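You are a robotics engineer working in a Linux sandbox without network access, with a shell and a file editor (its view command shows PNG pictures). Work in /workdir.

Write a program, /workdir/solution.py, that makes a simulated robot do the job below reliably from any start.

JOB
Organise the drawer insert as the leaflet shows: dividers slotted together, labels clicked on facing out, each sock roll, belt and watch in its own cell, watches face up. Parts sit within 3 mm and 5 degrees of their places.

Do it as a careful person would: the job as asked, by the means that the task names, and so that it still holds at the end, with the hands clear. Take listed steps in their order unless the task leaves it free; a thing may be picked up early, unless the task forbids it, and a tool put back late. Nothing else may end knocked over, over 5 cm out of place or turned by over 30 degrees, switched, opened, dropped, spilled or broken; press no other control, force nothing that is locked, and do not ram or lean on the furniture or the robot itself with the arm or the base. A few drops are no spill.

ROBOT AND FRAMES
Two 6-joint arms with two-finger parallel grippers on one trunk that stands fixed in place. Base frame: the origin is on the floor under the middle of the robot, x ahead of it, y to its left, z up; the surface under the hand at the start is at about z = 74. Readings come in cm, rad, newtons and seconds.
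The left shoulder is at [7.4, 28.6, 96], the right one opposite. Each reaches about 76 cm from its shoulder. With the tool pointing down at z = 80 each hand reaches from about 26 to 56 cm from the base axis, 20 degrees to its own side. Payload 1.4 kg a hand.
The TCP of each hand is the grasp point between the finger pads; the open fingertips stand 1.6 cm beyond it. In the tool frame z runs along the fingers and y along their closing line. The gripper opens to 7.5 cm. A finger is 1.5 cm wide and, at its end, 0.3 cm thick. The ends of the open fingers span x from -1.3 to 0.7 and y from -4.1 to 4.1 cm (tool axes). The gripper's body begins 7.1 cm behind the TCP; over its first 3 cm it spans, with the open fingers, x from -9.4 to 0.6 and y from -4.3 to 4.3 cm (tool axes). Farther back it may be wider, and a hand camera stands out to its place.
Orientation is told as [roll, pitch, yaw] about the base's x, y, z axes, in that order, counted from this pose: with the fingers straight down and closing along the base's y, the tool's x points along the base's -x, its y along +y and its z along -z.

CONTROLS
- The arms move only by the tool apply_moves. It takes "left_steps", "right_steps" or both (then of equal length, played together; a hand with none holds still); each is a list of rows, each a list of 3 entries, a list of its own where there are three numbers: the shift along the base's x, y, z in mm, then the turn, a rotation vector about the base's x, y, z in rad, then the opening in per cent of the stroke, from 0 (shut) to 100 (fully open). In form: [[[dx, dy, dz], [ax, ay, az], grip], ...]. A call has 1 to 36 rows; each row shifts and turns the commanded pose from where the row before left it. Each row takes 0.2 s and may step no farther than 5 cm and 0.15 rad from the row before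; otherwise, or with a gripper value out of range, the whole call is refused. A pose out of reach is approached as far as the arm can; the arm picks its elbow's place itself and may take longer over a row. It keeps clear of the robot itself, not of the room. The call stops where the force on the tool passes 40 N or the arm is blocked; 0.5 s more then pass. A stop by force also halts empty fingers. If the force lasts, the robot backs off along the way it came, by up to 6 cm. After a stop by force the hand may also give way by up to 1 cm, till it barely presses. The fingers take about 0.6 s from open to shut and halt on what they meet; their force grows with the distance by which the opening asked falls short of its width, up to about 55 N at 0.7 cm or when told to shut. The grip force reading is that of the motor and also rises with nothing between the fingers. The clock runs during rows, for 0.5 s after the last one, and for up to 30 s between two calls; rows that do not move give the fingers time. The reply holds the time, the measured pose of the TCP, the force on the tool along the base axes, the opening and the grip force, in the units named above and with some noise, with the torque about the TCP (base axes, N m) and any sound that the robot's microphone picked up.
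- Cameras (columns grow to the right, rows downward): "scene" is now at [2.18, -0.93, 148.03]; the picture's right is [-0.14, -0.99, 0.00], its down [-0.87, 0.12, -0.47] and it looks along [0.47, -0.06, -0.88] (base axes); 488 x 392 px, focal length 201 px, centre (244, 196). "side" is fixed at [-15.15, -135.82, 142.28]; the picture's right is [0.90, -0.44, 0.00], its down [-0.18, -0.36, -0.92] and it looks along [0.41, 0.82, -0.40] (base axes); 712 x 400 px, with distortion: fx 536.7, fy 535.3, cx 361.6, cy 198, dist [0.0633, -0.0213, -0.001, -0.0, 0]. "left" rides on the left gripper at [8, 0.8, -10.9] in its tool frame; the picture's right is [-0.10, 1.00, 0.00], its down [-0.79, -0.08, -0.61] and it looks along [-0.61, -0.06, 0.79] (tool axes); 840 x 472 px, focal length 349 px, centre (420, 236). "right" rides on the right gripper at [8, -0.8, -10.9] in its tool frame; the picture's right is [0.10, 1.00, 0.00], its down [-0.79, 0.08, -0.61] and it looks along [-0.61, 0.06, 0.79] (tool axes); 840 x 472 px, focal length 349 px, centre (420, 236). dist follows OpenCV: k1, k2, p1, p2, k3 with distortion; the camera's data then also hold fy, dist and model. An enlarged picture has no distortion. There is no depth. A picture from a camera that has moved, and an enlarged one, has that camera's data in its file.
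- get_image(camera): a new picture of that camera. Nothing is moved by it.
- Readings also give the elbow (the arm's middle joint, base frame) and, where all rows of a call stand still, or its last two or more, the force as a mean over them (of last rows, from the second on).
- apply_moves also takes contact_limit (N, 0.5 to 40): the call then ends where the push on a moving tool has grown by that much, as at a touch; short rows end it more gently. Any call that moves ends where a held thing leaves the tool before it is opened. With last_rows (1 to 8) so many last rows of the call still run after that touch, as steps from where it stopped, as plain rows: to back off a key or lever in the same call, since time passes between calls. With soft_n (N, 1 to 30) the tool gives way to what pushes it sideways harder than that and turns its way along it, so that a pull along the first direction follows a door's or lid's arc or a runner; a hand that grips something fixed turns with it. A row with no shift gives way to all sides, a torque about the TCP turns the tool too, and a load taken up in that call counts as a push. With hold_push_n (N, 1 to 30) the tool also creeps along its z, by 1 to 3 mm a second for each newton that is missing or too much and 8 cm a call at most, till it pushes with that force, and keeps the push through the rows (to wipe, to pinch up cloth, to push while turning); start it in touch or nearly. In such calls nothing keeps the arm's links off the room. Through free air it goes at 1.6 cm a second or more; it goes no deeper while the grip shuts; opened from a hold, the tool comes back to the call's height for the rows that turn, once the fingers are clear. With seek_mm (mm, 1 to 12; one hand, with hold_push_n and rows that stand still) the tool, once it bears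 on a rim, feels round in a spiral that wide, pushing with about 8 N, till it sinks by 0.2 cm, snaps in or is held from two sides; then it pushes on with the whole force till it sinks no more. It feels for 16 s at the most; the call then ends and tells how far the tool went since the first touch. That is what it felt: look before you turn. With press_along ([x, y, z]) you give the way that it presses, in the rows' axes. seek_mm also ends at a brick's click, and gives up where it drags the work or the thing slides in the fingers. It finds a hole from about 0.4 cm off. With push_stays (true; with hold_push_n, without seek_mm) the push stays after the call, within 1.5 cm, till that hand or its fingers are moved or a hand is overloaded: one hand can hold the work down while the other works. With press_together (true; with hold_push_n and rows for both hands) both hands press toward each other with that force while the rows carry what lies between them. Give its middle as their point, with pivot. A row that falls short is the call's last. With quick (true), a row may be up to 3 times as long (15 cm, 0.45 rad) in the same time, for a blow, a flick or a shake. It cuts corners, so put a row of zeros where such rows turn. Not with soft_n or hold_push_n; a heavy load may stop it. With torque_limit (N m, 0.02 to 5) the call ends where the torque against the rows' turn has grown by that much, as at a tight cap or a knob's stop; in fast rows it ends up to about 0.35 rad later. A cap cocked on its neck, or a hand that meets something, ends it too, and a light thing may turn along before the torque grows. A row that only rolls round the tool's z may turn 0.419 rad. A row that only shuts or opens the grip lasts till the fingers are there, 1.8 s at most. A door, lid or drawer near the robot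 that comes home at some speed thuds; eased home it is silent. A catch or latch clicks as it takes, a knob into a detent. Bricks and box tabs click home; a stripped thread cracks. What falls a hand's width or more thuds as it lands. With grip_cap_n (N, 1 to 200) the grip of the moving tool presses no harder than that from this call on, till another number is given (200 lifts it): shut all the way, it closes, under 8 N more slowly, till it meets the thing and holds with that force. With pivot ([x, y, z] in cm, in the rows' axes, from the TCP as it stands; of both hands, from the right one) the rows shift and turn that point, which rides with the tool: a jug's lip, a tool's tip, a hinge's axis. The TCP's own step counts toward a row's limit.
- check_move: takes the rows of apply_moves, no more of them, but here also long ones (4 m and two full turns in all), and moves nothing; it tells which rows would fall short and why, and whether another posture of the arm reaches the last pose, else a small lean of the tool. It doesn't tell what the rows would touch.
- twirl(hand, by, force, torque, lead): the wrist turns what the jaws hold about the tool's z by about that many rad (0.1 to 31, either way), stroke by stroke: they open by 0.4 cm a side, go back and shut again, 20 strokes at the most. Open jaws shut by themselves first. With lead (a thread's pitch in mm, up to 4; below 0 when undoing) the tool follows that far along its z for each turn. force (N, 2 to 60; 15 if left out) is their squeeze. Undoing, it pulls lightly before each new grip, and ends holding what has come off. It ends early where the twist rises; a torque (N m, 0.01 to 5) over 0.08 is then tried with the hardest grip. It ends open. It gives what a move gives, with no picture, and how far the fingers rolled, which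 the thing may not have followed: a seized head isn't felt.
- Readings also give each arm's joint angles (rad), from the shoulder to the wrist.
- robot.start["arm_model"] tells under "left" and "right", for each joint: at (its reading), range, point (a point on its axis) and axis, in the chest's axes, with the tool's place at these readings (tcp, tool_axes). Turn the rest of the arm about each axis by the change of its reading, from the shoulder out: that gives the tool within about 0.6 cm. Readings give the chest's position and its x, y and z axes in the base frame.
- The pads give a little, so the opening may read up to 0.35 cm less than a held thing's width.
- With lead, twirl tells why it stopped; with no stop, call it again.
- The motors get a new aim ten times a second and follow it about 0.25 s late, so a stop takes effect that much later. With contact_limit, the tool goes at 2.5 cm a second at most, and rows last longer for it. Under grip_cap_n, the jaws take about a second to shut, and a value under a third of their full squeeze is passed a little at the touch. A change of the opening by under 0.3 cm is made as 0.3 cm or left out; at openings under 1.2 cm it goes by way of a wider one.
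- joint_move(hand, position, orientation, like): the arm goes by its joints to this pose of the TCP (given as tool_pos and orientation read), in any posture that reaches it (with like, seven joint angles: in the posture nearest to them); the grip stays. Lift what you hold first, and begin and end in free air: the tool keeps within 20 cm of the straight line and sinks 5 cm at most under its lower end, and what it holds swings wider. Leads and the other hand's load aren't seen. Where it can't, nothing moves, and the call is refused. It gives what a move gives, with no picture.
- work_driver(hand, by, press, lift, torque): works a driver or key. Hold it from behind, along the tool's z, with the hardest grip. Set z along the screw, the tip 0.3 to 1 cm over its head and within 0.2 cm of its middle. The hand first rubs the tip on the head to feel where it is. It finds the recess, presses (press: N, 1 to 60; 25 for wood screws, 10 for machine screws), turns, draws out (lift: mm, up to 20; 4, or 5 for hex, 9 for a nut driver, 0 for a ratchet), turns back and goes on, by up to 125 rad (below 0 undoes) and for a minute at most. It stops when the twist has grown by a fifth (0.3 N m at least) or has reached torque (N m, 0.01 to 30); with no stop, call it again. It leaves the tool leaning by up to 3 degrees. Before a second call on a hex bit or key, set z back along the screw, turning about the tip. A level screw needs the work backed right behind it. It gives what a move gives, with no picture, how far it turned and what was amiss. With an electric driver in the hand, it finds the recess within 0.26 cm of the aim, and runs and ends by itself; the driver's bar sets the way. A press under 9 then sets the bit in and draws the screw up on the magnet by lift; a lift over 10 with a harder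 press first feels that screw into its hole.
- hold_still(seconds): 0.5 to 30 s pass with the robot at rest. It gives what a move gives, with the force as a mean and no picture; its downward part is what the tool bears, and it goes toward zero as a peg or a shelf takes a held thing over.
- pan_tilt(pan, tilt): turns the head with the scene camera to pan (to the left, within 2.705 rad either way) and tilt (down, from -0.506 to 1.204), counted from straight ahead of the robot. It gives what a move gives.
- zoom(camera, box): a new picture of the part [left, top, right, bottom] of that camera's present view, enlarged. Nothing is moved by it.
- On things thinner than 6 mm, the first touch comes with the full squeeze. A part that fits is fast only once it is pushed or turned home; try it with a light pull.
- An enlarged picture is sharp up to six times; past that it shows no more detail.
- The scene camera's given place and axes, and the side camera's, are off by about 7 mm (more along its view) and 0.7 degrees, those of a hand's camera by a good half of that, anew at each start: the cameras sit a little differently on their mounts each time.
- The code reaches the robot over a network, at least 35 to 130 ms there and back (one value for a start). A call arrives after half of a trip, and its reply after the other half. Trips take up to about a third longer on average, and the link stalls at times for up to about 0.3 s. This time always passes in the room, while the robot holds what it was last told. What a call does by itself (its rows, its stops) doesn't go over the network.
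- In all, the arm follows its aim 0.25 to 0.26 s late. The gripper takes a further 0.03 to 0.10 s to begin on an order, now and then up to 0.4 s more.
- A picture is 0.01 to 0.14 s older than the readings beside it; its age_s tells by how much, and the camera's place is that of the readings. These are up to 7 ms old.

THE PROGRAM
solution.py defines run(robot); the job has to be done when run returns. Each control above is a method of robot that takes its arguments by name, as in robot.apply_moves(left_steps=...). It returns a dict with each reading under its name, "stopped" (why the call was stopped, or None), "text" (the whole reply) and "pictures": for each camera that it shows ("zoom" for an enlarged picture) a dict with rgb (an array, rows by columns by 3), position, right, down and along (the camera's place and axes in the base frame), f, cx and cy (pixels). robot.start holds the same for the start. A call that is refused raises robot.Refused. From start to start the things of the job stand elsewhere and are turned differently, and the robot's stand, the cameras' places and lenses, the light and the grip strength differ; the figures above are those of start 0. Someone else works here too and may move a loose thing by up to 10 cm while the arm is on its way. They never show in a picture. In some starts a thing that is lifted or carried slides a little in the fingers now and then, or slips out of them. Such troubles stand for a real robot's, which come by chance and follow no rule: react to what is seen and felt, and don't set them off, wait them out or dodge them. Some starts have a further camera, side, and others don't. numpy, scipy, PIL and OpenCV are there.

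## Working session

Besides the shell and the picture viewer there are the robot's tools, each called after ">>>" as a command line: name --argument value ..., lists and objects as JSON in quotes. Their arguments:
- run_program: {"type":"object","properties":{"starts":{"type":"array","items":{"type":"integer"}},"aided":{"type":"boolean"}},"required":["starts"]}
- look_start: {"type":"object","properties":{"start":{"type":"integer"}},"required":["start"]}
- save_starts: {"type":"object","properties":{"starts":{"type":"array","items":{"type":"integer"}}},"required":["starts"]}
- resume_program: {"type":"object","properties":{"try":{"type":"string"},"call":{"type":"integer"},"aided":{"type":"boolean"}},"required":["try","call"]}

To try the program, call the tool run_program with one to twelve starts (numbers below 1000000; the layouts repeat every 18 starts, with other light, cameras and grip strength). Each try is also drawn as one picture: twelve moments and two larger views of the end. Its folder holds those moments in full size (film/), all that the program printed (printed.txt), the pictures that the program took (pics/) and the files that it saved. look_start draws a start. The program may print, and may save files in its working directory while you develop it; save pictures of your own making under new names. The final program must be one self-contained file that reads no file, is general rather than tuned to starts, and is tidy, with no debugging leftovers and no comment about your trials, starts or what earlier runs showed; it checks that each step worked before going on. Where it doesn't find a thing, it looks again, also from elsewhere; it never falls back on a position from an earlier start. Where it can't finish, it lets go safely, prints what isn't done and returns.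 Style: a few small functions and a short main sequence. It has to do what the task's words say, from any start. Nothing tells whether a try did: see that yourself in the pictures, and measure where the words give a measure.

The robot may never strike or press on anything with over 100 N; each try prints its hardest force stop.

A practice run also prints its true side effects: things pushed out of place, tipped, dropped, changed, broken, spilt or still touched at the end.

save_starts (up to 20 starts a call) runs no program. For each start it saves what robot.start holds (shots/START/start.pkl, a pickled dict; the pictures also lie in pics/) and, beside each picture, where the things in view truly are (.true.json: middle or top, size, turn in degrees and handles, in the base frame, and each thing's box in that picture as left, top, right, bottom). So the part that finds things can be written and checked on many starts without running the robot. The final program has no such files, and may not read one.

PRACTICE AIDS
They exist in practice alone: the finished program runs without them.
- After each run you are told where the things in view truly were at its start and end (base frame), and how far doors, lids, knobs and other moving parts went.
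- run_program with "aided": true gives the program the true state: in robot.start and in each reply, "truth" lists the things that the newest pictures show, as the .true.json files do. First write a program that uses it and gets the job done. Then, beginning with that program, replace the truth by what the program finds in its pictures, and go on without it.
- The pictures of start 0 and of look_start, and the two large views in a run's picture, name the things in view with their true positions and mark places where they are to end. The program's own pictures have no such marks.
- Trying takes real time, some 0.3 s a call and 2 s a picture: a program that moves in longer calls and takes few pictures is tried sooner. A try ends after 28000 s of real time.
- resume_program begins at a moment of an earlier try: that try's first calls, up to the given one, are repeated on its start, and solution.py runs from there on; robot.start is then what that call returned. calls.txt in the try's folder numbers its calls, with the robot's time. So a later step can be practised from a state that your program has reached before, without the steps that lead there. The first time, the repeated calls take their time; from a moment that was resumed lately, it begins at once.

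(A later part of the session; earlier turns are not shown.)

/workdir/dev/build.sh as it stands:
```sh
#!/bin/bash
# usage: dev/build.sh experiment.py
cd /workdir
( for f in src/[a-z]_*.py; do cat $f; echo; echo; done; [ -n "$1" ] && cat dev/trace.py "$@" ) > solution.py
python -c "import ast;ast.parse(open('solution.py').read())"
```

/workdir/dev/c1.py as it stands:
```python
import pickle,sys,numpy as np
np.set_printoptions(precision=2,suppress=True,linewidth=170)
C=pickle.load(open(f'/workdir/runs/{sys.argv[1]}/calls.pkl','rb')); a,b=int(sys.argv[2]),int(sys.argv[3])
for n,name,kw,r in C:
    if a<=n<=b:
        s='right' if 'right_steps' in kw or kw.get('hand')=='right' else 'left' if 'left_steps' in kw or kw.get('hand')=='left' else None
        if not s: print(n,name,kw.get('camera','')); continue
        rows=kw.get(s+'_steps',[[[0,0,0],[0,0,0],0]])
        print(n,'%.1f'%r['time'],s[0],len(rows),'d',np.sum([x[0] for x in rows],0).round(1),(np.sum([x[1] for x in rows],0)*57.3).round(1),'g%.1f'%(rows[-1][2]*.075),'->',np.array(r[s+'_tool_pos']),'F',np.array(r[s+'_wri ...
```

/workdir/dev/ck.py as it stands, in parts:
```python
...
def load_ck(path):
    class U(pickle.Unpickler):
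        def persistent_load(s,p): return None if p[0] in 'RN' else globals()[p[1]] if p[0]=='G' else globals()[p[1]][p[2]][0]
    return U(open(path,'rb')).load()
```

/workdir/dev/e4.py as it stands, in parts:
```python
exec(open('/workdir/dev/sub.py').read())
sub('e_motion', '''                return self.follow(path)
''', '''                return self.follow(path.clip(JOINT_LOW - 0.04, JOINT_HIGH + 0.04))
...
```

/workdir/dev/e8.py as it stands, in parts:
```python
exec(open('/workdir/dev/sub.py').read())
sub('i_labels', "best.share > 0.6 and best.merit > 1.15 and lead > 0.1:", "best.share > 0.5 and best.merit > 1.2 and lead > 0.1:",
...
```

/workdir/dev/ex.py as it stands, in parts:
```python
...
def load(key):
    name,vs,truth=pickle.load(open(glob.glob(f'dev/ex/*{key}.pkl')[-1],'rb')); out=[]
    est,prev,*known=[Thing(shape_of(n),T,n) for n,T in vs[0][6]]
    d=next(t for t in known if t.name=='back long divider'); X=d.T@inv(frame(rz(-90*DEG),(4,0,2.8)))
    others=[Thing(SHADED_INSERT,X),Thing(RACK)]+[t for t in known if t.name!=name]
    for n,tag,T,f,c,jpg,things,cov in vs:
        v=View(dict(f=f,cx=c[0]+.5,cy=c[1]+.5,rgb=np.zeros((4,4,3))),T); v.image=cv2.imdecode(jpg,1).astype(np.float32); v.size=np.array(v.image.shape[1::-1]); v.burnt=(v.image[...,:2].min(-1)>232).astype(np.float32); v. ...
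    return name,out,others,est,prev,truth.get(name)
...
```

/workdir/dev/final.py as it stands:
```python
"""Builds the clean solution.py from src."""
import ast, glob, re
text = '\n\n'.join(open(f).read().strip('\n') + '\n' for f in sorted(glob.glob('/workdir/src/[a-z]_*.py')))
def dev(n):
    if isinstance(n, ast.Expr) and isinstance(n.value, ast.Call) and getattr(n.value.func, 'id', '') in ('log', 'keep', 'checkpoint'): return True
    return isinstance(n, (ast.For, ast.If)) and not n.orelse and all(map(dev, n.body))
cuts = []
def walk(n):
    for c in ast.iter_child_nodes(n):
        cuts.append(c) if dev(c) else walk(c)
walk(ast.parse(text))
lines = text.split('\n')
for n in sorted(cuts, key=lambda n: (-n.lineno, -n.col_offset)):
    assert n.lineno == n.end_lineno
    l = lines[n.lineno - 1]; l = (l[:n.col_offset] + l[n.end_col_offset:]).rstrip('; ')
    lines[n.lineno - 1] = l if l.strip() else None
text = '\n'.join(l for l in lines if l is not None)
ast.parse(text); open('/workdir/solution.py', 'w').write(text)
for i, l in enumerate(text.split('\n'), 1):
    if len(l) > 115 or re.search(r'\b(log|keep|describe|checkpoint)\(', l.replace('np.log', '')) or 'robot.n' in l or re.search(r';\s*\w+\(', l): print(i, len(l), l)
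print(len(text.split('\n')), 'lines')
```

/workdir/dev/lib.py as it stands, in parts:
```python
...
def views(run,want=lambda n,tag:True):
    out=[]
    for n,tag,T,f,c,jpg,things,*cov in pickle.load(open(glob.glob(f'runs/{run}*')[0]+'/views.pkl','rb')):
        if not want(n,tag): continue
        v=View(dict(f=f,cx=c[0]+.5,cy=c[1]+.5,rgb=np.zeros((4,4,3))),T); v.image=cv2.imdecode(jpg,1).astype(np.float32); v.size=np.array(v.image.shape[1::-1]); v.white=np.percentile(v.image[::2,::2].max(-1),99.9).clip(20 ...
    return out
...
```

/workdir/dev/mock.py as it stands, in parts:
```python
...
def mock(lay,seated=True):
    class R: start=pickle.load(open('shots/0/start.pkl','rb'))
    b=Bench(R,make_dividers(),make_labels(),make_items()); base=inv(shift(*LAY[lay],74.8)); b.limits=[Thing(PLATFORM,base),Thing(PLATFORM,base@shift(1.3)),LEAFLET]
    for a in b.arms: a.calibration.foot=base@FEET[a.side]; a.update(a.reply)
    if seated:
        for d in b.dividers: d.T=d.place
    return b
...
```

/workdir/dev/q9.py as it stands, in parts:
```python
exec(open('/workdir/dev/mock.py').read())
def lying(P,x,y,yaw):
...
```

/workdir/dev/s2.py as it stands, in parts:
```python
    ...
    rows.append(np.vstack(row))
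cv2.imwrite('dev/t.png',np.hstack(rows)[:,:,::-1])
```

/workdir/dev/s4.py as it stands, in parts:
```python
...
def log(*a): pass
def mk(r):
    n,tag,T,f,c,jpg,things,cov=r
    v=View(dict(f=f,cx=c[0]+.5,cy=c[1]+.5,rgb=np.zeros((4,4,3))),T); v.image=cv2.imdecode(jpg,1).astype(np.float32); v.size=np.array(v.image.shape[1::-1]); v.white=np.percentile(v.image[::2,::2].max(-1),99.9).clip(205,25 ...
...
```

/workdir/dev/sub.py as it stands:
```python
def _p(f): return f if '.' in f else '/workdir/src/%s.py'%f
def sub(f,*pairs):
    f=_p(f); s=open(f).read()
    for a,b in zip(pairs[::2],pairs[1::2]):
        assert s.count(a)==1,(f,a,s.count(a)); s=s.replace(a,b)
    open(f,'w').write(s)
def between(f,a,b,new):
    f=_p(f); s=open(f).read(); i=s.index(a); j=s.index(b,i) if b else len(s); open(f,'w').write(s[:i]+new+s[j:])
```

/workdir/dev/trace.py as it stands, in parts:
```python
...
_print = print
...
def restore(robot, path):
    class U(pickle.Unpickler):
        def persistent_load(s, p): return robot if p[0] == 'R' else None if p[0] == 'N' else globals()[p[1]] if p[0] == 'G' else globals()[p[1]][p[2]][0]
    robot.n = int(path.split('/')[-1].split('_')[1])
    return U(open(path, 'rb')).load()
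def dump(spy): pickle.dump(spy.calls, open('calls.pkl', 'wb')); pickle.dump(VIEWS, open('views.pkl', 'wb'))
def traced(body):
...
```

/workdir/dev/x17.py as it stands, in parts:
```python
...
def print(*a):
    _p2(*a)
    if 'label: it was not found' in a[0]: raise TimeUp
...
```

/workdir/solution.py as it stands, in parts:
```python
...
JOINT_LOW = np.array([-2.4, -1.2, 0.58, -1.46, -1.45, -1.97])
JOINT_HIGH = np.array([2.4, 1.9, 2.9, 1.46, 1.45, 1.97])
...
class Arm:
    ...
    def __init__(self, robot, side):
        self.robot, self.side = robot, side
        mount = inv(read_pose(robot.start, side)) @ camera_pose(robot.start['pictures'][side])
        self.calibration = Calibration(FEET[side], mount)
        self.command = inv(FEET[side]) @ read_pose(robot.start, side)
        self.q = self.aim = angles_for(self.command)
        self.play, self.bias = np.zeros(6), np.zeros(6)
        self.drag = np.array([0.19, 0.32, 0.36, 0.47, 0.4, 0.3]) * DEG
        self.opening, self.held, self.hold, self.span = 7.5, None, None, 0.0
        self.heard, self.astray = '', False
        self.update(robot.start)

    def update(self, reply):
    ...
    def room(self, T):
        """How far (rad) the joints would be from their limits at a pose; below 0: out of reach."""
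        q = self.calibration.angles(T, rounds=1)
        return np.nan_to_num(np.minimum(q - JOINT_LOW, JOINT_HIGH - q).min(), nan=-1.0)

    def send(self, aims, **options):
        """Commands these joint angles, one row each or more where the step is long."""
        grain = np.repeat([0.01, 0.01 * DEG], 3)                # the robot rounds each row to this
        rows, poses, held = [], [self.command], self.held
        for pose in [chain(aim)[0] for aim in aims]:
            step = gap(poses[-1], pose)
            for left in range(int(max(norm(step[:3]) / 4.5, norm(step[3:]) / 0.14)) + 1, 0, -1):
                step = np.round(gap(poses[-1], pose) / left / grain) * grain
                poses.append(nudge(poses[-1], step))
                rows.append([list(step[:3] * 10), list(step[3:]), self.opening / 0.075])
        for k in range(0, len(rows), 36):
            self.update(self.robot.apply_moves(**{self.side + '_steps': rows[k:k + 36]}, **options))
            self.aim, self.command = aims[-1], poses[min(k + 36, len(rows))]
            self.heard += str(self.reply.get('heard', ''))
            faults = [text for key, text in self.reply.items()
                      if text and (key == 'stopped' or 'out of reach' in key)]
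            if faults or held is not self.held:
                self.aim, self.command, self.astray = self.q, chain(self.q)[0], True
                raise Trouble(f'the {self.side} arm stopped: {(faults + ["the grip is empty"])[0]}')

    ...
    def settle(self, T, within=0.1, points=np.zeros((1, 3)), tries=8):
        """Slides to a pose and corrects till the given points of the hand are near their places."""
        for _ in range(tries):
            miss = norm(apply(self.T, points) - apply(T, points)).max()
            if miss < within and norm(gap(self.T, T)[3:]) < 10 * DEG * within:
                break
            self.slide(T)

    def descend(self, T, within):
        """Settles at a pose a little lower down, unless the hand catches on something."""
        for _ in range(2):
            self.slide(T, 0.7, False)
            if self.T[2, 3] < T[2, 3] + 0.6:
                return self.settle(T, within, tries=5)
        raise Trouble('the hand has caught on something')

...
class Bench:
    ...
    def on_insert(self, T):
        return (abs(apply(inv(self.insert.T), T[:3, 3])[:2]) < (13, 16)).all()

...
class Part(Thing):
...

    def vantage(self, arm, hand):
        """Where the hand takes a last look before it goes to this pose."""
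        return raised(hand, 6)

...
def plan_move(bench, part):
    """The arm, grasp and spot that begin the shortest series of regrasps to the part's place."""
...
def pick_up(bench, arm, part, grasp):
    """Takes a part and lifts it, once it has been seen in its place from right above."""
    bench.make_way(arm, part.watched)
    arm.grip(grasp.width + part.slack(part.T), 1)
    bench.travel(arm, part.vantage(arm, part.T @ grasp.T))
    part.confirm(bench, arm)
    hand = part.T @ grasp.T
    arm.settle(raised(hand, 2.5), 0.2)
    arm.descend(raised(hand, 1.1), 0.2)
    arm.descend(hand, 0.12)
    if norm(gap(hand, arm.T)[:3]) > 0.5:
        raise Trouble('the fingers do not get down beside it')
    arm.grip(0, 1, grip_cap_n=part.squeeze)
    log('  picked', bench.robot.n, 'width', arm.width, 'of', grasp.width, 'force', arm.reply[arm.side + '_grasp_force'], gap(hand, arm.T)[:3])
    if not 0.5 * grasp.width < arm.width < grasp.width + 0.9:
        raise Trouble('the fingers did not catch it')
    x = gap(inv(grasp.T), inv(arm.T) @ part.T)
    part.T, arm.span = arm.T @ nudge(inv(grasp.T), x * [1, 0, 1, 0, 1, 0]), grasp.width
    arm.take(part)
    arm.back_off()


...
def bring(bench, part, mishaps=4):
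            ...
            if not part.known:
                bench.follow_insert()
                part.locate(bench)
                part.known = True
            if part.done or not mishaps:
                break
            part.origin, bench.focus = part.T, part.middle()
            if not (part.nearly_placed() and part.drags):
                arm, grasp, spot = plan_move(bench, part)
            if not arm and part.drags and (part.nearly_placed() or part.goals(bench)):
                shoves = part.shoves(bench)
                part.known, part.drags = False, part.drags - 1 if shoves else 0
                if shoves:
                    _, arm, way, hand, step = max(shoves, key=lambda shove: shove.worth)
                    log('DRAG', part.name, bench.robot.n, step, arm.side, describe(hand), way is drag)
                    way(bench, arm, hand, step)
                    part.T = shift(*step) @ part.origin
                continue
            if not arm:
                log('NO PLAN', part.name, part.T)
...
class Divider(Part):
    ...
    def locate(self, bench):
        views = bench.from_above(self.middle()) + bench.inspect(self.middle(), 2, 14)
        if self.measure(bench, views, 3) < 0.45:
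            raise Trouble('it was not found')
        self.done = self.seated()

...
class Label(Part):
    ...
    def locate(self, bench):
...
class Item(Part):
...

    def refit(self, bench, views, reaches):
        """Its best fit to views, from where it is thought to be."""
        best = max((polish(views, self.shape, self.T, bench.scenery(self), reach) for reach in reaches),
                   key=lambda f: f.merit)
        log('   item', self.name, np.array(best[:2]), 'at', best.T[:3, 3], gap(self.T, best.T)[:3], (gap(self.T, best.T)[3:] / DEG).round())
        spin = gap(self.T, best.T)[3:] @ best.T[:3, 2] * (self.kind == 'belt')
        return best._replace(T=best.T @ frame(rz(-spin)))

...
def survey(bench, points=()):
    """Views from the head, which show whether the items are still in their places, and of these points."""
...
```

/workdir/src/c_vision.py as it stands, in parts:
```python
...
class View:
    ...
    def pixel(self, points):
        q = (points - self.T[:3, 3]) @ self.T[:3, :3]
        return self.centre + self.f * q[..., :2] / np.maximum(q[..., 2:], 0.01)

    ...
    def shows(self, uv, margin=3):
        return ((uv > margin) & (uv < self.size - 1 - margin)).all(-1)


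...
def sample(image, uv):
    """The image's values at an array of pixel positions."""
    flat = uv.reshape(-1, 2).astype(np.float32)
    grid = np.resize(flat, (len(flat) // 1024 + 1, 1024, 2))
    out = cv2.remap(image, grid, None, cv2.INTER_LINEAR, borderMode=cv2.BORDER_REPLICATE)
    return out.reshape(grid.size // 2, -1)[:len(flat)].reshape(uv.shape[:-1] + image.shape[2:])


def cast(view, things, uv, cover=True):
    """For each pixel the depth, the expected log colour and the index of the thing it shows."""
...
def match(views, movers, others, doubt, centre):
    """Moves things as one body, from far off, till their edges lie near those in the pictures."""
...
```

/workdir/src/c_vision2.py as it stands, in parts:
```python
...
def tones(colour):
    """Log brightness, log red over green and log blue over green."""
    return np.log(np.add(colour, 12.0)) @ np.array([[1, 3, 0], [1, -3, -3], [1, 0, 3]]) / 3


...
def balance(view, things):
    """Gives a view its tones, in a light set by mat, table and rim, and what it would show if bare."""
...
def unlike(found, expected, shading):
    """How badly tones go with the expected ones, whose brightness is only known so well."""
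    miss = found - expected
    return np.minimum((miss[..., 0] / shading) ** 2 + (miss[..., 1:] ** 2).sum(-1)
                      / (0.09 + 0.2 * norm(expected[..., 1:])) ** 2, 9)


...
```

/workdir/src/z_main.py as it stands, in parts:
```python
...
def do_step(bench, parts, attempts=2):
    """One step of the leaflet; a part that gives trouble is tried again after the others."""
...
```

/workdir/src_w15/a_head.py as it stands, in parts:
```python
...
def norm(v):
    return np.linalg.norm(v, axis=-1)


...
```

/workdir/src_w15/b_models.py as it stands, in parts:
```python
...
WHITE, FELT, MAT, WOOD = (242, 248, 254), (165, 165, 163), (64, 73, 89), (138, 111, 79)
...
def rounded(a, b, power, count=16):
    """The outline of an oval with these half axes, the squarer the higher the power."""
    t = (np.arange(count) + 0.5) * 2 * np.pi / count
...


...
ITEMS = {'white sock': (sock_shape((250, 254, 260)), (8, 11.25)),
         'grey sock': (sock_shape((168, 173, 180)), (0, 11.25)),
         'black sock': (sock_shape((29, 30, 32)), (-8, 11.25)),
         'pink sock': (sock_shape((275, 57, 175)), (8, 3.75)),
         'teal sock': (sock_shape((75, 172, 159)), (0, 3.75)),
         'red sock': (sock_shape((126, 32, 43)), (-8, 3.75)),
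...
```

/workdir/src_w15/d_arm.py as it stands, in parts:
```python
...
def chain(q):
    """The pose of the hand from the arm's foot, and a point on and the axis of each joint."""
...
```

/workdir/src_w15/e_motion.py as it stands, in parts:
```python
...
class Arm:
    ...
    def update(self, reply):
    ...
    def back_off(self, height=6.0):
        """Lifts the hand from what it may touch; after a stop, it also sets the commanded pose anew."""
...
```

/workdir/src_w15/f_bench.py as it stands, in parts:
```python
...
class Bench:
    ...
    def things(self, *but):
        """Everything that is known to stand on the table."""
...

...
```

```bash
cd /workdir && awk '/checkpoint red_sock/{p=1} /checkpoint black_belt/{p=0} p' runs/055_start211/log.txt | grep -v "^TROUBLE\|  insert\|^look" | cut -c1-200 | head -64; grep -l "meet the robot" runs/0[45]*/log.txt | while read f; do echo $f $(grep -c "^#.*meet the robot" $f); done
```

```text
checkpoint red_sock 833
   item black belt [0.85 0.7 ] at [ 17.35 -43.25   0.05] [-0.12  0.12  0.05] [-1.  0. 14.]
  examined 845 black belt [0.9 0.7] [ 17.37 -43.24   1.55] up 1.00
  judged black belt 40.6 0.0 False
MOVE black belt 845 right 5.7 from [ 17.37 -43.24   0.  ] [yaw -15 lean 35] to [-10.   -30.     0.15] [yaw -30 lean 35] set_down t 1753.9
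   item black belt [0.88 0.67] at [ 17.36 -43.33   0.06] [-0.01 -0.09  0.06] [1. 0. 1.]
  picked 857 width 5.6 of 5.7 force 19.3 [ 0.01 -0.08 -0.08]
  measure black belt (0.67, array([ 0.1 , -0.03, -0.02]), array([ 0.2,  0.2, -0. ]))
PRINT 870 black belt: the hand has caught on something; trying again
  measure black belt (0.43, array([-0.28,  0.29,  0.43]), array([0.3, 0.5, 0. ])) (0.56, array([-0.21,  0.11,  0.07]), array([ 3. ,  5. , -0.1]))
PRINT 884 black belt: the hand has caught on something; trying again
  measure black belt (0.46, array([-0.2 ,  0.17,  0.35]), array([0.1, 0.5, 0. ])) (0.5, array([-0.29,  0.17,  0.33]), array([ 0.7,  1.4, -0. ]))
PRINT 898 black belt: the hand has caught on something; trying again
  measure black belt (0.49, array([-0.1 ,  0.01,  0.21]), array([ 0. ,  0.1, -0. ])) (0.55, array([-0.13,  0.02,  0.22]), array([0.1, 0.1, 0. ]))
PRINT 906 black belt: the hand has caught on something
  measure black belt (0.55, array([ 0.01,  0.08, -0.14]), array([-0. ,  0.1,  0. ])) (0.63, array([ 0.08,  0.08, -0.17]), array([-0.1,  0.1,  0. ]))
  set down [0.33 0.07 0.28] [ 0.22 -0.91 -0.17]
  room 0.8
   item black belt [0.85 0.71] at [ 17.79 -43.17   0.13] [0.42 0.07 0.13] [-0.  1. -4.]
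  examined 940 black belt [0.9  0.71] [ 17.83 -43.16   1.63] up 1.00
  judged black belt 40.62 0.0 False
MOVE black belt 940 right 5.7 from [ 17.83 -43.16   0.  ] [yaw 12 lean 35] to [-10.   -30.     0.15] [yaw -0 lean 35] set_down t 1931.8
   item black belt [0.92 0.72] at [ 18.   -43.1   -0.01] [ 0.17  0.06 -0.01] [1. 0. 2.]
  picked 951 width 5.63 of 5.7 force 18.6 [-0.1   0.07 -0.17]
  measure black belt (0.62, array([-0.07,  0.  ,  0.08]), array([-0. ,  0.5, -0. ]))
PRINT 965 black belt: the hand has caught on something; trying again
  measure black belt (0.25, array([-0.07,  0.06,  0.04]), array([-0. ,  0.1, -0. ])) (0.53, array([-0.45,  0.06,  0.07]), array([-0.2, 13.5, -0. ]))
PRINT 979 black belt: the hand has caught on something; trying again
  measure black belt (0.44, array([-0.22, -0.09,  0.38]), array([-0.1,  0.8,  0. ])) (0.72, array([-0.29, -0.1 ,  0.23]), array([-0.2,  5.5,  0.1]))
PRINT 993 black belt: the hand has caught on something; trying again
  measure black belt (0.59, array([0.09, 0.03, 0.19]), array([-0.1,  0.6,  0. ])) (0.62, array([0.07, 0.02, 0.18]), array([-0. ,  0.7,  0. ]))
PRINT 1007 black belt: the hand has caught on something
  measure black belt (0.45, array([0.23, 0.03, 0.18]), array([ 0.1, -0.2, -0. ])) (0.79, array([-0.06,  0.03, -0.53]), array([ 0.3, -0.1, -0. ]))
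  set down [0.11 0.07 0.17] [ 0.17 -0.23  0.18]
  room 0.8
   item black belt [0.85 0.7 ] at [ 17.8  -43.06   0.14] [-0.03  0.1   0.14] [-0.  2.  2.]
  examined 1041 black belt [0.9 0.7] [ 17.84 -43.05   1.64] up 1.00
  judged black belt 40.52 0.0 False
MOVE black belt 1041 right 5.7 from [ 17.84 -43.05   0.  ] [yaw 39 lean 41] to [ -4.   -24.     0.15] [yaw 30 lean 41] set_down t 2129.8
   item black belt [0.86 0.7 ] at [ 17.75 -42.95   0.05] [-0.09  0.1   0.05] [ -0.   2. -14.]
  picked 1048 width 5.6 of 5.7 force 18.8 [-0.    0.04 -0.18]
  measure black belt (0.57, array([ 0.32,  0.11, -0.16]), array([-0.1,  0. ,  0. ])) (0.58, array([ 0.32,  0.12, -0.21]), array([-0.6,  0.9,  0. ]))
  set down [-0.02 -0.19 -0.18] [-0.07  0.02 -0.29]
  room 0.5
   item black belt [0.69 0.61] at [ -4.4  -24.22   0.01] [-0.4  -0.22  0.01] [ 1.  2. -6.]
  examined 1078 black belt [0.78 0.64] [ -4.33 -24.25   1.5 ] up 1.00
  judged black belt 23.94 0.0 False
MOVE black belt 1078 left 5.7 from [ -4.33 -24.25   0.  ] [yaw -81 lean 28] to [ 8.   -3.75  1.9 ] [yaw -45 lean 28] set_down t 1712.3
   item black belt [0.68 0.64] at [ -4.36 -24.32  -0.08] [-0.02 -0.07 -0.08] [-0.  1. -4.]
  picked 1090 width 5.6 of 5.7 force 19.2 [-0.02 -0.02 -0.12]
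# 1091 apply_moves ['stopped in row 10 (left hand): the held thing left the tool; the commanded pose is now the measured one']
PRINT 1091 black belt: the left arm stopped: stopped in row 10 (left hand): the held thing left the tool; the commanded pose is now the measured one
   item black belt [0.39 0.32] at [ -4.71 -24.12   0.47] [-0.64  0.2  -0.43] [0. 1. 4.]
  examined 1105 black belt [0.78 0.63] [ -4.51 -23.8    1.56] up 1.00
  judged black belt 23.64 0.0 False
MOVE black belt 1105 left 5.7 from [ -4.51 -23.8    0.  ] [yaw -37 lean 20] to [ 8.   -3.75  1.4 ] [yaw -45 lean 20] set_down t 2264.0
   item black belt [0.83 0.77] at [ -4.5  -23.81   0.01] [ 0.01 -0.01  0.01] [-1.  1. -4.]
  picked 1116 width 5.56 of 5.7 force 19.3 [-0.16  0.13 -0.47]
  measure black belt (0.57, array([0.1 , 0.11, 0.1 ]), array([ 0.1,  0.1, -0. ]))
  set down [-0.06  0.01 -0.15] [0.1  0.13 0.01]
  room 0.07
   item black belt [0.57 0.61] at [ 7.69 -3.73  0.72] [-0.31  0.02 -0.08] [1. 4. 3.]
  examined 1147 black belt [0.62 0.61] [ 7.79 -3.75  2.21] up 1.00
   coil 0.58 [-0.09  0.  ]
runs/042_start152/log.txt 4
runs/050_start170/log.txt 4
runs/055_start206/log.txt 9
```

```bash
cd /workdir && cat > dev/s8.py <<'E'
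exec(open('/workdir/dev/mock.py').read())
V=views('055_start211',lambda n,t:t in('measure','confirm') and (858<n<880 or 952<n<975 or 1250<n<1258))
ims=[cv2.putText(cv2.resize(v.image.astype(np.uint8),(520,310)),str(v.n),(5,20),0,.6,(255,0,0),2) for v in V][:9]
ims+=[ims[0]*0]*(9-len(ims))
cv2.imwrite('dev/t.png',np.vstack([np.hstack(ims[k:k+3]) for k in (0,3,6)])[:,:,::-1])
E
python dev/s8.py; for r in "055_start211 1340 1348" "055_start211 1569 1577" "055_start205 1229 1237" "055_start212 709 717" "055_start206 1313 1321"; do set -- $r; awk -v n=$3 '/^MOVE/{m=$0} $1=="TROUBLE" && $2==n-1{print m}' runs/$1/log.txt | cut -c1-110; python dev/c1.py $r | cut -c1-130; done
```

```text
MOVE gold watch 1324 right 5.25 from [ 15.11 -22.06  -0.03] [yaw -1 lean 34] to [  8.   -11.25   1.9 ] [yaw -0
1340 2853.4 r 2 d [1.5 0.5 6.2] [-0.  0. -0.] g6.5 -> [ 60.84 -10.85  79.35] F [ 0. -0. -2.] w 6.4 0.0  
1341 2854.7 r 3 d [-1.8 -0.8 -6.6] [-0.  0. -0.] g6.5 -> [ 60.84 -10.86  79.34] F [ 4.  2. -1.] w 6.4 0.1  
1342 2856.4 r 5 d [ -7.8  -3.1 -37.7] [-1.   2.5 -0. ] g6.5 -> [ 60.47 -11.02  77.4 ] F [-8. -4.  3.] w 6.4 0.1  
1343 2857.5 r 2 d [10.   3.8 33.3] [ 1.  -2.6 -0. ] g6.5 -> [ 60.5  -10.96  77.67] F [ 3.  0. -2.] w 6.4 0.0  
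1344 2858.6 r 2 d [ 0.2 -0.1  0.3] [-0. -0. -0.] g6.5 -> [ 60.52 -10.95  77.73] F [-2. -0. -2.] w 6.4 0.0  
1345 2859.6 r 2 d [0.1 0.  0.6] [-0. -0. -0.] g6.5 -> [ 60.62 -10.98  77.91] F [ 1.  0. -4.] w 6.4 0.1  
1346 2860.7 r 2 d [-0.3 -1.5 -0.2] [-1.   0.1  1.5] g6.5 -> [ 60.83 -10.98  78.34] F [ 2.  0. -3.] w 6.4 0.0  
1347 2862.0 r 3 d [-1.3  0.8 -6. ] [ 1.  -0.1 -1.3] g6.5 -> [ 60.86 -10.86  78.31] F [ 3.  0. -1.] w 6.4 0.1  
1348 2863.4 r 3 d [0. 0. 0.] [0. 0. 0.] g7.3 -> [ 60.86 -10.86  78.31] F [ 2.  1. -1.] w 7.31 0.1  
MOVE red watch 1553 right 4.45 from [  6.46 -30.88  -0.06] [yaw 89 lean 10] to [ -8.   -11.25   0.95] [yaw 90 
1569 3330.5 r 2 d [-10.5  -2.7   0.2] [-0.6  2.5  0. ] g5.7 -> [ 50.95 -20.54  79.26] F [-2. -0. -2.] w 5.67 0.1  
1570 3331.7 r 3 d [ 9.1  7.5 -0.7] [ 2.2 -2.   0. ] g5.7 -> [ 51.45 -20.2   79.22] F [ 3.  0. -1.] w 5.67 0.0  
1571 3333.2 r 4 d [ -8.5  -7.3 -36.4] [-2.4  2.8 -0. ] g5.7 -> [ 51.24 -20.42  77.14] F [-2. -1.  2.] w 5.67 0.0  
1572 3334.4 r 3 d [10.3  2.5 25.8] [ 0.8 -3.2  0. ] g5.7 -> [ 51.63 -20.33  77.79] F [ 5.  1. -2.] w 5.67 0.0  
1573 3335.5 r 2 d [0.  0.  0.4] [ 0. -0.  0.] g5.7 -> [ 51.63 -20.32  77.79] F [ 2. -0. -2.] w 5.67 0.0  
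1574 3336.6 r 2 d [0.1 0.1 0.3] [ 0.  -0.1  0. ] g5.7 -> [ 51.63 -20.32  77.79] F [ 3.  0. -2.] w 5.67 0.1  
1575 3337.6 r 2 d [0.2 0.  0.4] [ 0.  -0.1  0. ] g5.7 -> [ 51.64 -20.35  77.85] F [ 1.  0. -2.] w 5.67 0.0  
1576 3338.6 r 2 d [  2.2 -10.6   0.3] [ 0.  -0.  -1.3] g5.7 -> [ 51.99 -21.16  78.02] F [ 9.  2. -3.] w 5.67 0.1  
1577 3340.1 r 3 d [0. 0. 0.] [0. 0. 0.] g6.6 -> [ 52.01 -21.21  78.07] F [ 5.  2. -1.] w 6.58 0.0  
MOVE gold watch 1222 right 5.25 from [ 15.22 -22.06  -0.06] [yaw -0 lean 21] to [  8.   -11.25   1.4 ] [yaw -0
1229 2563.9 r 5 d [ -7.7   1.4 -21.6] [ 0.6  1.5 -1.7] g6.5 -> [ 59.82 -26.15  79.03] F [ 1. -1.  1.] w 6.46 0.1  
1230 2564.9 r 2 d [7.5 1.8 7.6] [ 0.3 -1.5  2. ] g6.5 -> [ 60.1  -26.11  79.06] F [-7. -1.  1.] w 6.46 0.2  
1231 2566.3 r 4 d [ -8.1   0.2 -18.6] [-0.1  1.5  0.1] g6.5 -> [ 59.63 -26.09  77.93] F [-3. -1.  2.] w 6.46 0.3  
1232 2567.6 r 3 d [ 3.3 -2.2  6.7] [-0.8 -0.4 -0.3] g6.5 -> [ 59.99 -26.12  78.16] F [-7. -0. -0.] w 6.46 0.2  
1233 2568.6 r 2 d [5.2 2.3 0.9] [ 0.8 -1.1 -1.7] g6.5 -> [ 60.37 -26.01  78.13] F [-8. -2.  2.] w 6.46 0.0  
1234 2569.6 r 2 d [-5.2  0.9 -1. ] [0.1 1.2 2. ] g6.5 -> [ 60.14 -25.9   78.06] F [-3. -0.  0.] w 6.46 0.0  
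1235 2570.6 r 2 d [ 4.8 -3.8  0.9] [ 0.1 -1.1 -0.4] g6.5 -> [ 60.43 -26.1   78.18] F [-8. -0.  1.] w 6.46 0.0  
1236 2571.6 r 2 d [-1.1 -0.5 13.6] [ 0.7 -0.7 -1.9] g6.5 -> [ 59.77 -26.11  77.63] F [ 8.  0. -0.] w 6.46 0.1  
1237 2573.0 r 3 d [0. 0. 0.] [0. 0. 0.] g7.4 -> [ 59.77 -26.11  77.63] F [ 6. -0. -2.] w 7.36 0.0  
MOVE pink sock 705 left 5.6 from [ -2.33 -21.92   0.06] [yaw -7 lean 40] to [8.   3.75 0.95] [yaw -0 lean 41] 
709 1435.4 l 9 d [ 28.5  -3.7 -41.4] [-0.9 -0.4 -0.3] g6.8 -> [ 41.91 -17.55  83.65] F [-4.  6. -0.] w 6.8 0.0  
710 1437.0 l 5 d [  0.1   5.5 -18.3] [ 1.2 -0.3  0.6] g6.8 -> [ 42.14 -17.53  82.15] F [-1. -1.  1.] w 6.8 0.0  
711 1438.4 l 4 d [ -5.5  -4.8 -10.9] [-0.6  0.   0.1] g6.8 -> [ 41.85 -17.76  81.32] F [1. 0. 2.] w 6.8 0.1  
712 1439.4 l 2 d [-0.3 -0.2  0. ] [ 0.  0. -0.] g6.8 -> [ 41.85 -17.76  81.33] F [0. 0. 2.] w 6.8 0.0  
713 1440.5 l 2 d [-0.7  0.  -1. ] [ 0.1  0.1 -0.1] g6.8 -> [ 41.85 -17.77  81.23] F [ 0. -0.  2.] w 6.8 0.1  
714 1441.5 l 2 d [-1.8  3.  -1.7] [0.8 0.5 0. ] g6.8 -> [ 41.54 -17.48  80.58] F [-0.  1.  1.] w 6.8 0.1  
715 1442.5 l 2 d [  6.8 -10.8  29.5] [-2.9 -2.2 -0.6] g6.8 -> [ 41.72 -18.23  81.57] F [ 3. -6. -3.] w 6.8 0.1  
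716 1443.7 l 3 d [ 3.1  7.1 -5.5] [0.3 0.6 1.1] g6.8 -> [ 41.93 -17.98  81.5 ] F [ 4. -6. -1.] w 6.8 0.0  
717 1445.1 l 3 d [0. 0. 0.] [0. 0. 0.] g7.5 -> [ 41.91 -17.95  81.47] F [ 2. -2. -1.] w 7.5 0.0  
MOVE blue watch 1297 right 4.45 from [-13.62 -40.25   0.  ] [yaw -1 lean 0] to [  0.   -11.25   0.95] [yaw 90 
1313 3035.3 r 7 d [ 0.1 -0.1 -0.2] [-0.  -0.1  0. ] g5.7 -> [ 21.71 -33.53  78.93] F [ 0.  0. -0.] w 5.68 0.0  
1314 3037.4 r 7 d [-0.1  0.  -0.1] [ 0. -0. -0.] g5.7 -> [ 21.74 -33.51  78.94] F [ 1.  0. -1.] w 5.68 0.0  
1315 3040.0 r 10 d [ -6.    1.3 -15.5] [ 0.6  1.8 -0. ] g5.7 -> [ 21.32 -33.45  77.57] F [0. 2. 2.] w 5.68 0.0  
1316 3042.3 r 8 d [ 6.  -1.3  4.7] [-0.6 -1.8  0.1] g5.7 -> [ 21.76 -33.53  77.88] F [ 3.  0. -2.] w 5.68 0.0  
1317 3044.3 r 7 d [-0. -0.  0.] [0. 0. 0.] g5.7 -> [ 21.76 -33.48  77.86] F [ 3.  0. -1.] w 5.68 0.0  
1318 3046.4 r 7 d [-0.1  0.  -0.1] [ 0. -0.  0.] g5.7 -> [ 21.72 -33.52  77.85] F [ 0.  0. -0.] w 5.68 0.0  
1319 3048.6 r 8 d [-0.1 -0.1 -0.1] [-0. -0. -0.] g5.7 -> [ 21.73 -33.51  77.84] F [1. 0. 0.] w 5.68 0.0  
1320 3050.7 r 7 d [-0.  -0.  -0.1] [ 0. -0.  0.] g5.7 -> [ 21.72 -33.58  77.84] F [ 1.  1. -1.] w 5.68 0.1  
1321 3052.1 r 3 d [0. 0. 0.] [0. 0. 0.] g6.6 -> [ 21.73 -33.55  77.84] F [ 2. -0. -0.] w 6.58 0.1  
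```

View /workdir/dev/t.png

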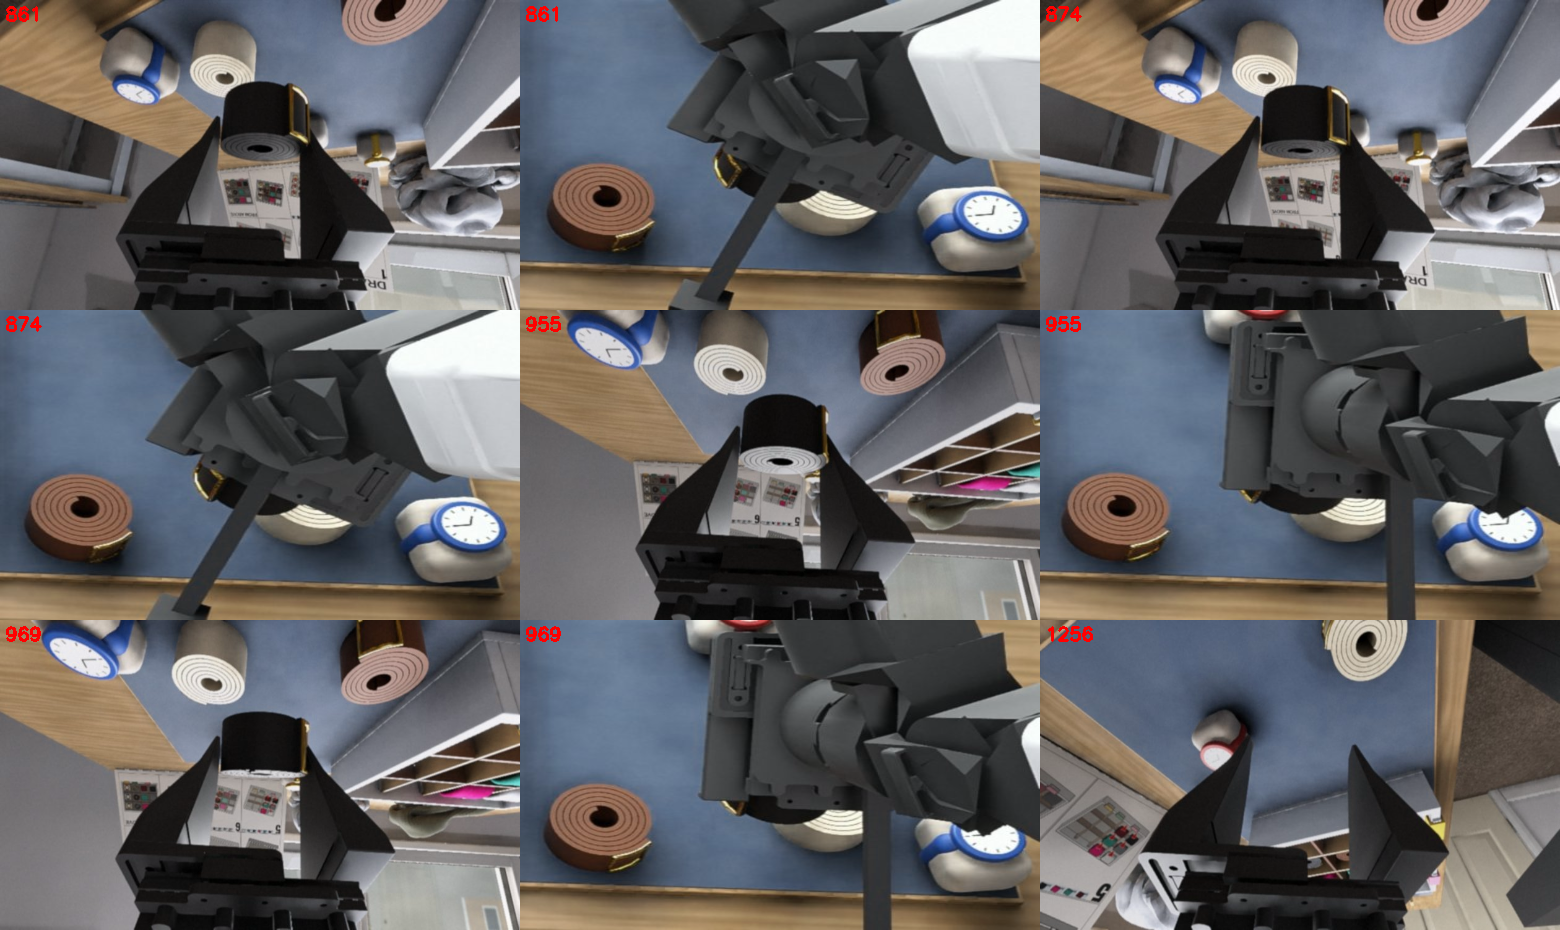

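```bash
cd /workdir && cat > dev/s9.py <<'E'
sys_argv=None
import sys; sys.argv=sys.argv[:1]+['new']
exec(open('/workdir/dev/s4.py').read())
out=[]
for d in sorted(glob.glob('runs/04[1-9]_*')+glob.glob('runs/05[015]_*')):
    if not os.path.exists(d+'/views.pkl') or not glob.glob(d+'/ck_*_back_long*'): continue
    L=open(d+'/log.txt').read().split('\n'); raw=None
    cks=sorted((int(f.split('/')[-1].split('_')[1]),f) for f in glob.glob(d+'/ck_*'))
    moves=[m for l in L if (m:=re.match(r'MOVE (\w+ (?:sock|belt|watch)) (\d+) .* to \[(.*?)\]',l))]
    for m,nx in zip(moves,moves[1:]):
        p=np.array(m[3].split(),float)
        if abs(p[1])<17: continue
        raw=raw or pickle.load(open(d+'/views.pkl','rb'))
        r=next((r for r in raw if r[1]=='measure' and int(m[2])<r[0]<int(nx[2])),None)
        if r is None: continue
        b=load_ck(next((f for n,f in cks if n>r[0]),cks[-1][1])); it=[i for i in b.items if i.name==m[1]][0]; it.T=r[6][0][1]; b.left.held=it
        v=b.balance(mk(r))
        P=np.insert(p[:2]+np.vstack([rounded(k,k,2) for k in (0.8,1.6,2.3,3)]),2,0,axis=1); uv=v.pixel(P)
        seen=v.shows(uv)&(norm(np.exp(cast(v,b.things()+[it],uv)[1])-12-MAT)<1)
        t=sample(v.tones,uv)-tones(MAT)
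        im=v.image.astype(np.uint8).copy()
        for u in uv[seen]: cv2.circle(im,tuple(int(x) for x in u),2,(255,0,0),-1)
        out.append((d[5:],r[0],m[1],seen,t,cv2.resize(im,(400,225))))
pickle.dump(out,open('dev/s9.pkl','wb')); print(len(out))
E
timeout 550 python dev/s9.py; cat > dev/s10.py <<'E'
exec(open('/workdir/dev/mock.py').read())
O=pickle.load(open('dev/s9.pkl','rb'))
T=np.vstack([o[4][o[3]] for o in O]); print(np.percentile(T,[.5,2,10,50,90,98,99.5],axis=0)); print('seen',np.percentile([o[3].mean() for o in O],[2,10,50,90]))
for k in ITEMS: print(k,tones(ITEMS[k][0].solids[0][1])-tones(MAT),end='; ')
S=np.array([(o[3]&(unlike(o[4]+tones(MAT),tones(MAT),0.35)>5)).mean() for o in O]); K=np.argsort(-S)[:12]
print(); print([(O[k][:2],round(S[k],2)) for k in K])
cv2.imwrite('dev/t.png',np.vstack([np.hstack([O[k][5] for k in K[i:i+4]]) for i in (0,4,8)])[:,:,::-1])
E
python dev/s10.py
```

```text
Traceback (most recent call last):
  File "/workdir/dev/s9.py", line 9, in <module>
    moves=[m for l in L if (m:=re.match(r'MOVE (\w+ (?:sock|belt|watch)) (\d+) .* to \[(.*?)\]',l))]
                               ^^
NameError: name 're' is not defined. Did you mean: 'rx'? Or did you forget to import 're'?
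Traceback (most recent call last):
  File "/workdir/dev/s10.py", line 2, in <module>
    O=pickle.load(open('dev/s9.pkl','rb'))
                  ~~~~^^^^^^^^^^^^^^^^^^^
FileNotFoundError: [Errno 2] No such file or directory: 'dev/s9.pkl'
```

```bash
cd /workdir && sed -i 's/^sys_argv=None/import re/' dev/s9.py && timeout 550 python dev/s9.py && python dev/s10.py
```

```text
25
[[-0.2  -0.06 -0.27]
 [-0.1  -0.05 -0.07]
 [-0.01 -0.04 -0.02]
 [ 0.12 -0.01  0.01]
 [ 0.23  0.02  0.04]
 [ 0.36  0.08  0.05]
 [ 0.4   0.15  0.06]]
seen [0.   0.01 0.58 0.93]
white sock [ 1.12  0.1  -0.15]; grey sock [ 0.76  0.08 -0.14]; black sock [-0.72  0.09 -0.13]; pink sock [0.58 1.54 0.82]; teal sock [ 0.48 -0.64 -0.25]; red sock [-0.22  1.25  0.05]; black belt [-0.91  0.14 -0.2 ]; brown belt [-0.29  0.56 -0.47]; cream belt [ 0.67  0.17 -0.28]; gold watch [ 0.82  0.16 -0.23]; blue watch [ 0.82  0.16 -0.23]; red watch [ 0.82  0.16 -0.23]; 
[(('055_start211', 861), np.float64(0.09)), (('055_start211', 955), np.float64(0.09)), (('042_start152', 1201), np.float64(0.02)), (('042_start145', 1106), np.float64(0.0)), (('042_start145', 1301), np.float64(0.0)), (('042_start146', 542), np.float64(0.0)), (('042_start145', 1264), np.float64(0.0)), (('042_start145', 1144), np.float64(0.0)), (('043_start105', 918), np.float64(0.0)), (('050_start170', 659), np.float64(0.0)), (('050_start170', 1152), np.float64(0.0)), (('050_start174', 734), np.float64(0.0))]
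```

```bash
cd /workdir && python dev/final.py >/dev/null && cp solution.py final_v5.py && cp -r src src_w16 && python - <<'E'
exec(open('dev/sub.py').read())
sub('g_carry','''    def vantage(self, arm, hand):
        """Where the hand''','''    def look_around(self, bench, spot):
        """Tells whether things that could be in the way at a spot have been moved, and finds them again."""
        return False

    def vantage(self, arm, hand):
        """Where the hand''',
'''                arm, grasp, spot = plan_move(bench, part)
''','''                arm, grasp, spot = plan_move(bench, part)
            if arm and part.look_around(bench, spot):
                arm, grasp, spot = plan_move(bench, part)
''',
'''    arm.descend(hand, 0.12)
''','''    arm.descend(hand, 0.12)
    arm.settle(hand, 0.45, tries=4)
''')
sub('j_items','''    def refit(self''','''    def look_around(self, bench, spot):
        waiting = [item for item in bench.items if item.known and not item.done and item is not self]
        if bench.on_insert(spot.put) or not waiting:
            return False
        survey(bench)
        moved = [item for item in waiting if not item.known]
        for item in moved:
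            with contextlib.suppress(Trouble):
                item.locate(bench)
                item.known = True
        log('  looked around', bench.robot.n, [item.name for item in moved])
        return bool(moved)

    def refit(self''')
sub('e_motion','''        self.heard, self.astray = '', False
''','''        self.heard, self.astray = '', False
        self.barred = []                # postures that the robot would not go into
''','''        return np.nan_to_num(np.minimum(q - JOINT_LOW, JOINT_HIGH - q).min(), nan=-1.0)
''','''        bars = [0.3 * abs(q - posture).max() for posture in self.barred]
        return np.nan_to_num(np.concatenate([q - JOINT_LOW, JOINT_HIGH - q, bars]).min(), nan=-1.0)
''','''            if faults or held is not self.held:
''','''            if any("robot's body" in str(text) for text in faults):
                self.barred.append(aims[-1])
            if faults or held is not self.held:
''')
E
grep -n "\.room(" src/*.py | cut -c1-150; ls runs/055_start206/ck*sock* runs/055_start211/ck*red_sock*; grep -h "^#.*meet the robot" -B3 runs/042_start152/log.txt runs/050_start170/log.txt | grep "^#\|^MOVE\|^look" | cut -c1-140
```

```text
src/e_motion.py:102:            if self.room(raised(self.T, rise)) > 0:
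src/e_motion.py:139:        if min(self.room(pose) for pose in poses) < -0.04:
src/f_bench.py:27:    return [T for T in poses if arm.room(T) > 0.12 and in_sight(apply(inv(T), point))]
src/f_bench.py:61:        return arm.room(T) > 0.06 and clearance(arm.parts(T), self.obstacles(arm), margin) >= margin
src/f_bench.py:64:        if arm.room(T) < -0.04:
src/f_bench.py:85:            pose = next((T for T in poses if self.right.room(T) > 0.1), None)
src/g_carry.py:83:    if hand[2, 2] > -0.35 or arm.room(hand) < 0:
src/g_carry.py:85:    return min(1.0, (min(arm.room(hand), arm.room(raised(hand, headroom))) - 0.08) / 0.25)
src/g_carry.py:156:        if arm.room(hand) > 0 and norm(whole) > 0.15:
src/i_labels.py:101:            if self.drags % 2 == 0 and arm.room(hand) > 0:
src/j_items.py:31:        return pose if arm.room(pose) > 0.06 else raised(hand, 6)
runs/055_start206/ck_1028_grey_sock.pkl
runs/055_start206/ck_1509_teal_sock.pkl
runs/055_start206/ck_647_white_sock.pkl
runs/055_start206/ck_701_grey_sock.pkl
runs/055_start206/ck_761_black_sock.pkl
runs/055_start206/ck_862_pink_sock.pkl
runs/055_start206/ck_901_teal_sock.pkl
runs/055_start206/ck_943_red_sock.pkl
runs/055_start211/ck_1709_red_sock.pkl
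runs/055_start211/ck_833_red_sock.pkl
MOVE grey sock 622 left 5.6 from [-10.97 -32.91  -0.11] [yaw -76 lean 34] to [ 0.   11.25  1.4 ] [yaw -0 lean 35] set_down t 1310.2
look 625 left share 0.30 at [-11.24 -30.15  11.53] moved [0. 0. 0.] [0. 0. 0.] t 0.7
# 630 apply_moves ["row 1 (row 1: the arm would meet the robot's body; short by 0.3 cm and 0.0 rad)"]
MOVE grey sock 644 left 5.6 from [-10.98 -32.97   0.  ] [yaw -75 lean 35] to [ 0.   11.25  1.9 ] [yaw -0 lean 35] set_down t 1342.9
look 649 left share 0.29 at [-11.65 -30.25  11.04] moved [0. 0. 0.] [0. 0. 0.] t 0.8
# 654 apply_moves ["row 3 (row 3: the arm would meet the robot's body; short by 0.4 cm and 0.017 rad)"]
look 1155 right share 0.87 at [-11.19 -42.06  12.06] moved [-0.  0. -0.] [-0.01 -0.04  0.01] t 0.1
look 1157 right share 0.75 at [-14.35 -35.63  11.46] moved [ 0.02  0.01 -0.01] [ 0.07 -0.06 -0.04] t 0.1
# 1158 apply_moves ["row 22 (row 22: the arm would meet the robot's body; short by 0.2 cm and 0.07 rad)"]
MOVE blue watch 1168 right 4.45 from [-13.74 -39.66   0.  ] [yaw -11 lean 0] to [  0.   -11.25   0.95] [yaw 90 lean 0] set_down t 2651.8
look 1171 right share 0.85 at [-13.89 -39.48  11.22] moved [-0.   -0.01  0.04] [-0.02  0.05  0.04] t 0.1
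# 1172 apply_moves ["row 4 (row 4: the arm would meet the robot's body; short by 0.7 cm and 0.017 rad)"]
MOVE grey sock 619 left 5.6 from [-10.95 -32.9   -0.07] [yaw -76 lean 34] to [ 0.   11.25  1.4 ] [yaw -0 lean 35] set_down t 1279.2
look 622 left share 0.36 at [-11.17 -30.31  11.58] moved [ 0.09 -0.05  0.02] [-0.09 -0.06 -0.03] t 0.8
# 626 apply_moves ["row 1 (row 1: the arm would meet the robot's body; short by 0.5 cm and 0.017 rad)"]
look 634 right share 0.73 at [ -9.94 -36.38  11.79] moved [-0.03  0.01  0.08] [-0.05 -0.07  0.02] t 0.1
# 635 apply_moves ["row 20 (row 20: the arm would meet the robot's body; short by 0.1 cm and 0.052 rad)"]
MOVE blue watch 1118 right 4.45 from [-13.75 -39.74   0.  ] [yaw -10 lean 0] to [  0.   -11.25   0.95] [yaw 90 lean 0] set_down t 2517.5
look 1121 right share 0.89 at [-13.95 -39.15  11.28] moved [-0.01 -0.02  0.02] [-0.12 -0.01 -0.  ] t 0.1
# 1122 apply_moves ["row 7 (row 7: the arm would meet the robot's body; short by 0.7 cm and 0.017 rad)"]
# 1124 apply_moves ["row 1 (row 1: the arm would meet the robot's body; short by 0.4 cm and 0.017 rad)"]
```

```bash
cd /workdir && cat > dev/x11.py <<'X'
def body(robot):
    near = robot.start['time'] < 1500
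    bench = restore(robot, '/workdir/runs/055_start206/ck_647_white_sock.pkl' if near else '/workdir/runs/055_start211/ck_833_red_sock.pkl')
    for arm in bench.arms:
        arm.barred = []
        arm.update(robot.start) if arm.side + '_width' in robot.start else None
        arm.aim, arm.command, arm.astray = arm.q, chain(arm.q)[0], True
        arm.opening = arm.width; arm.back_off(1)
    bench.lookout = None
    do_step(bench, [bench.items[k] for k in ((1, 10) if near else (6, 8, 9))], 1)
    _print([l.done for l in bench.items])
run = traced(body)
X
dev/build.sh dev/x11.py; sed -n '647p' runs/055_start206/calls.txt; sed -n '833p' runs/055_start211/calls.txt
```

```text
647 1370.6 s get_image
833 1703.3 s get_image
```

>>> resume_program --try "055_start206" --call 647

```text
start 206: the program ran to its end; ended at 1692 s after 132 calls; force stops 0; side effects: none; picture: runs/056_start206/film.png
truly, at the start (base frame, cm): drawer insert middle [35.5, 6.0, 78.0], turned -90.0 degrees; long divider middle [37.5, 26.5, 76.8], turned 0.0 degrees; long divider middle [37.5, 30.3, 76.8], turned 0.0 degrees; short divider middle [37.5, 34.1, 76.8], turned 0.0 degrees; short divider middle [37.5, 37.9, 76.8], turned 0.0 degrees; short divider middle [37.5, 41.7, 76.8], turned 0.0 degrees; sock roll middle [41.9, -16.0, 77.2], turned -96.0 degrees; sock roll middle [24.6, -26.9, 77.2], turned 15.0 degrees; sock roll middle [41.9, -33.6, 77.2], turned -84.0 degrees; sock roll middle [33.2, -16.0, 77.2], turned -96.0 degrees; sock roll middle [51.5, -29.4, 77.2], turned 112.0 degrees; sock roll middle [28.9, -37.3, 77.2], turned -101.0 degrees; coiled belt middle [47.1, -43.5, 75.5], turned 95.0 degrees; coiled belt middle [24.5, -16.0, 76.3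], turned 20.0 degrees; coiled belt middle [33.2, -24.8, 76.3], turned 130.0 degrees; padded watch middle [50.9, -13.7, 77.0], turned -173.0 degrees
truly, at the end (base frame, cm): drawer insert middle [35.5, 6.0, 78.0], turned -90.0 degrees; long divider middle [39.5, 6.0, 77.6], turned -90.0 degrees; long divider middle [31.5, 6.0, 77.6], turned -90.0 degrees; short divider middle [35.5, -1.5, 77.6], turned 0.0 degrees; short divider middle [35.4, 6.0, 77.6], turned 0.0 degrees; short divider middle [35.4, 13.5, 77.6], turned 0.0 degrees; sock roll middle [43.4, 17.3, 78.0], turned -90.0 degrees; sock roll middle [24.7, -26.8, 77.2], turned 14.0 degrees; sock roll middle [41.9, -33.6, 77.2], turned -84.0 degrees; sock roll middle [33.2, -16.0, 77.2], turned -96.0 degrees; sock roll middle [51.5, -29.4, 77.2], turned 112.0 degrees; sock roll middle [28.9, -37.3, 77.2], turned -101.0 degrees; coiled belt middle [47.1, -43.5, 75.5], turned 95.0 degrees; coiled belt middle [24.5, -16.0, 76.3], turned 20.0 degrees; coiled belt middle [33.2, -24.8, 76.3], turned 130.0 degrees; padded watch middle [50.9, -13.7, 77.0], turned -173.0 degrees
[np.True_, np.False_, False, False, False, False, False, False, False, False, np.False_, False]
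```

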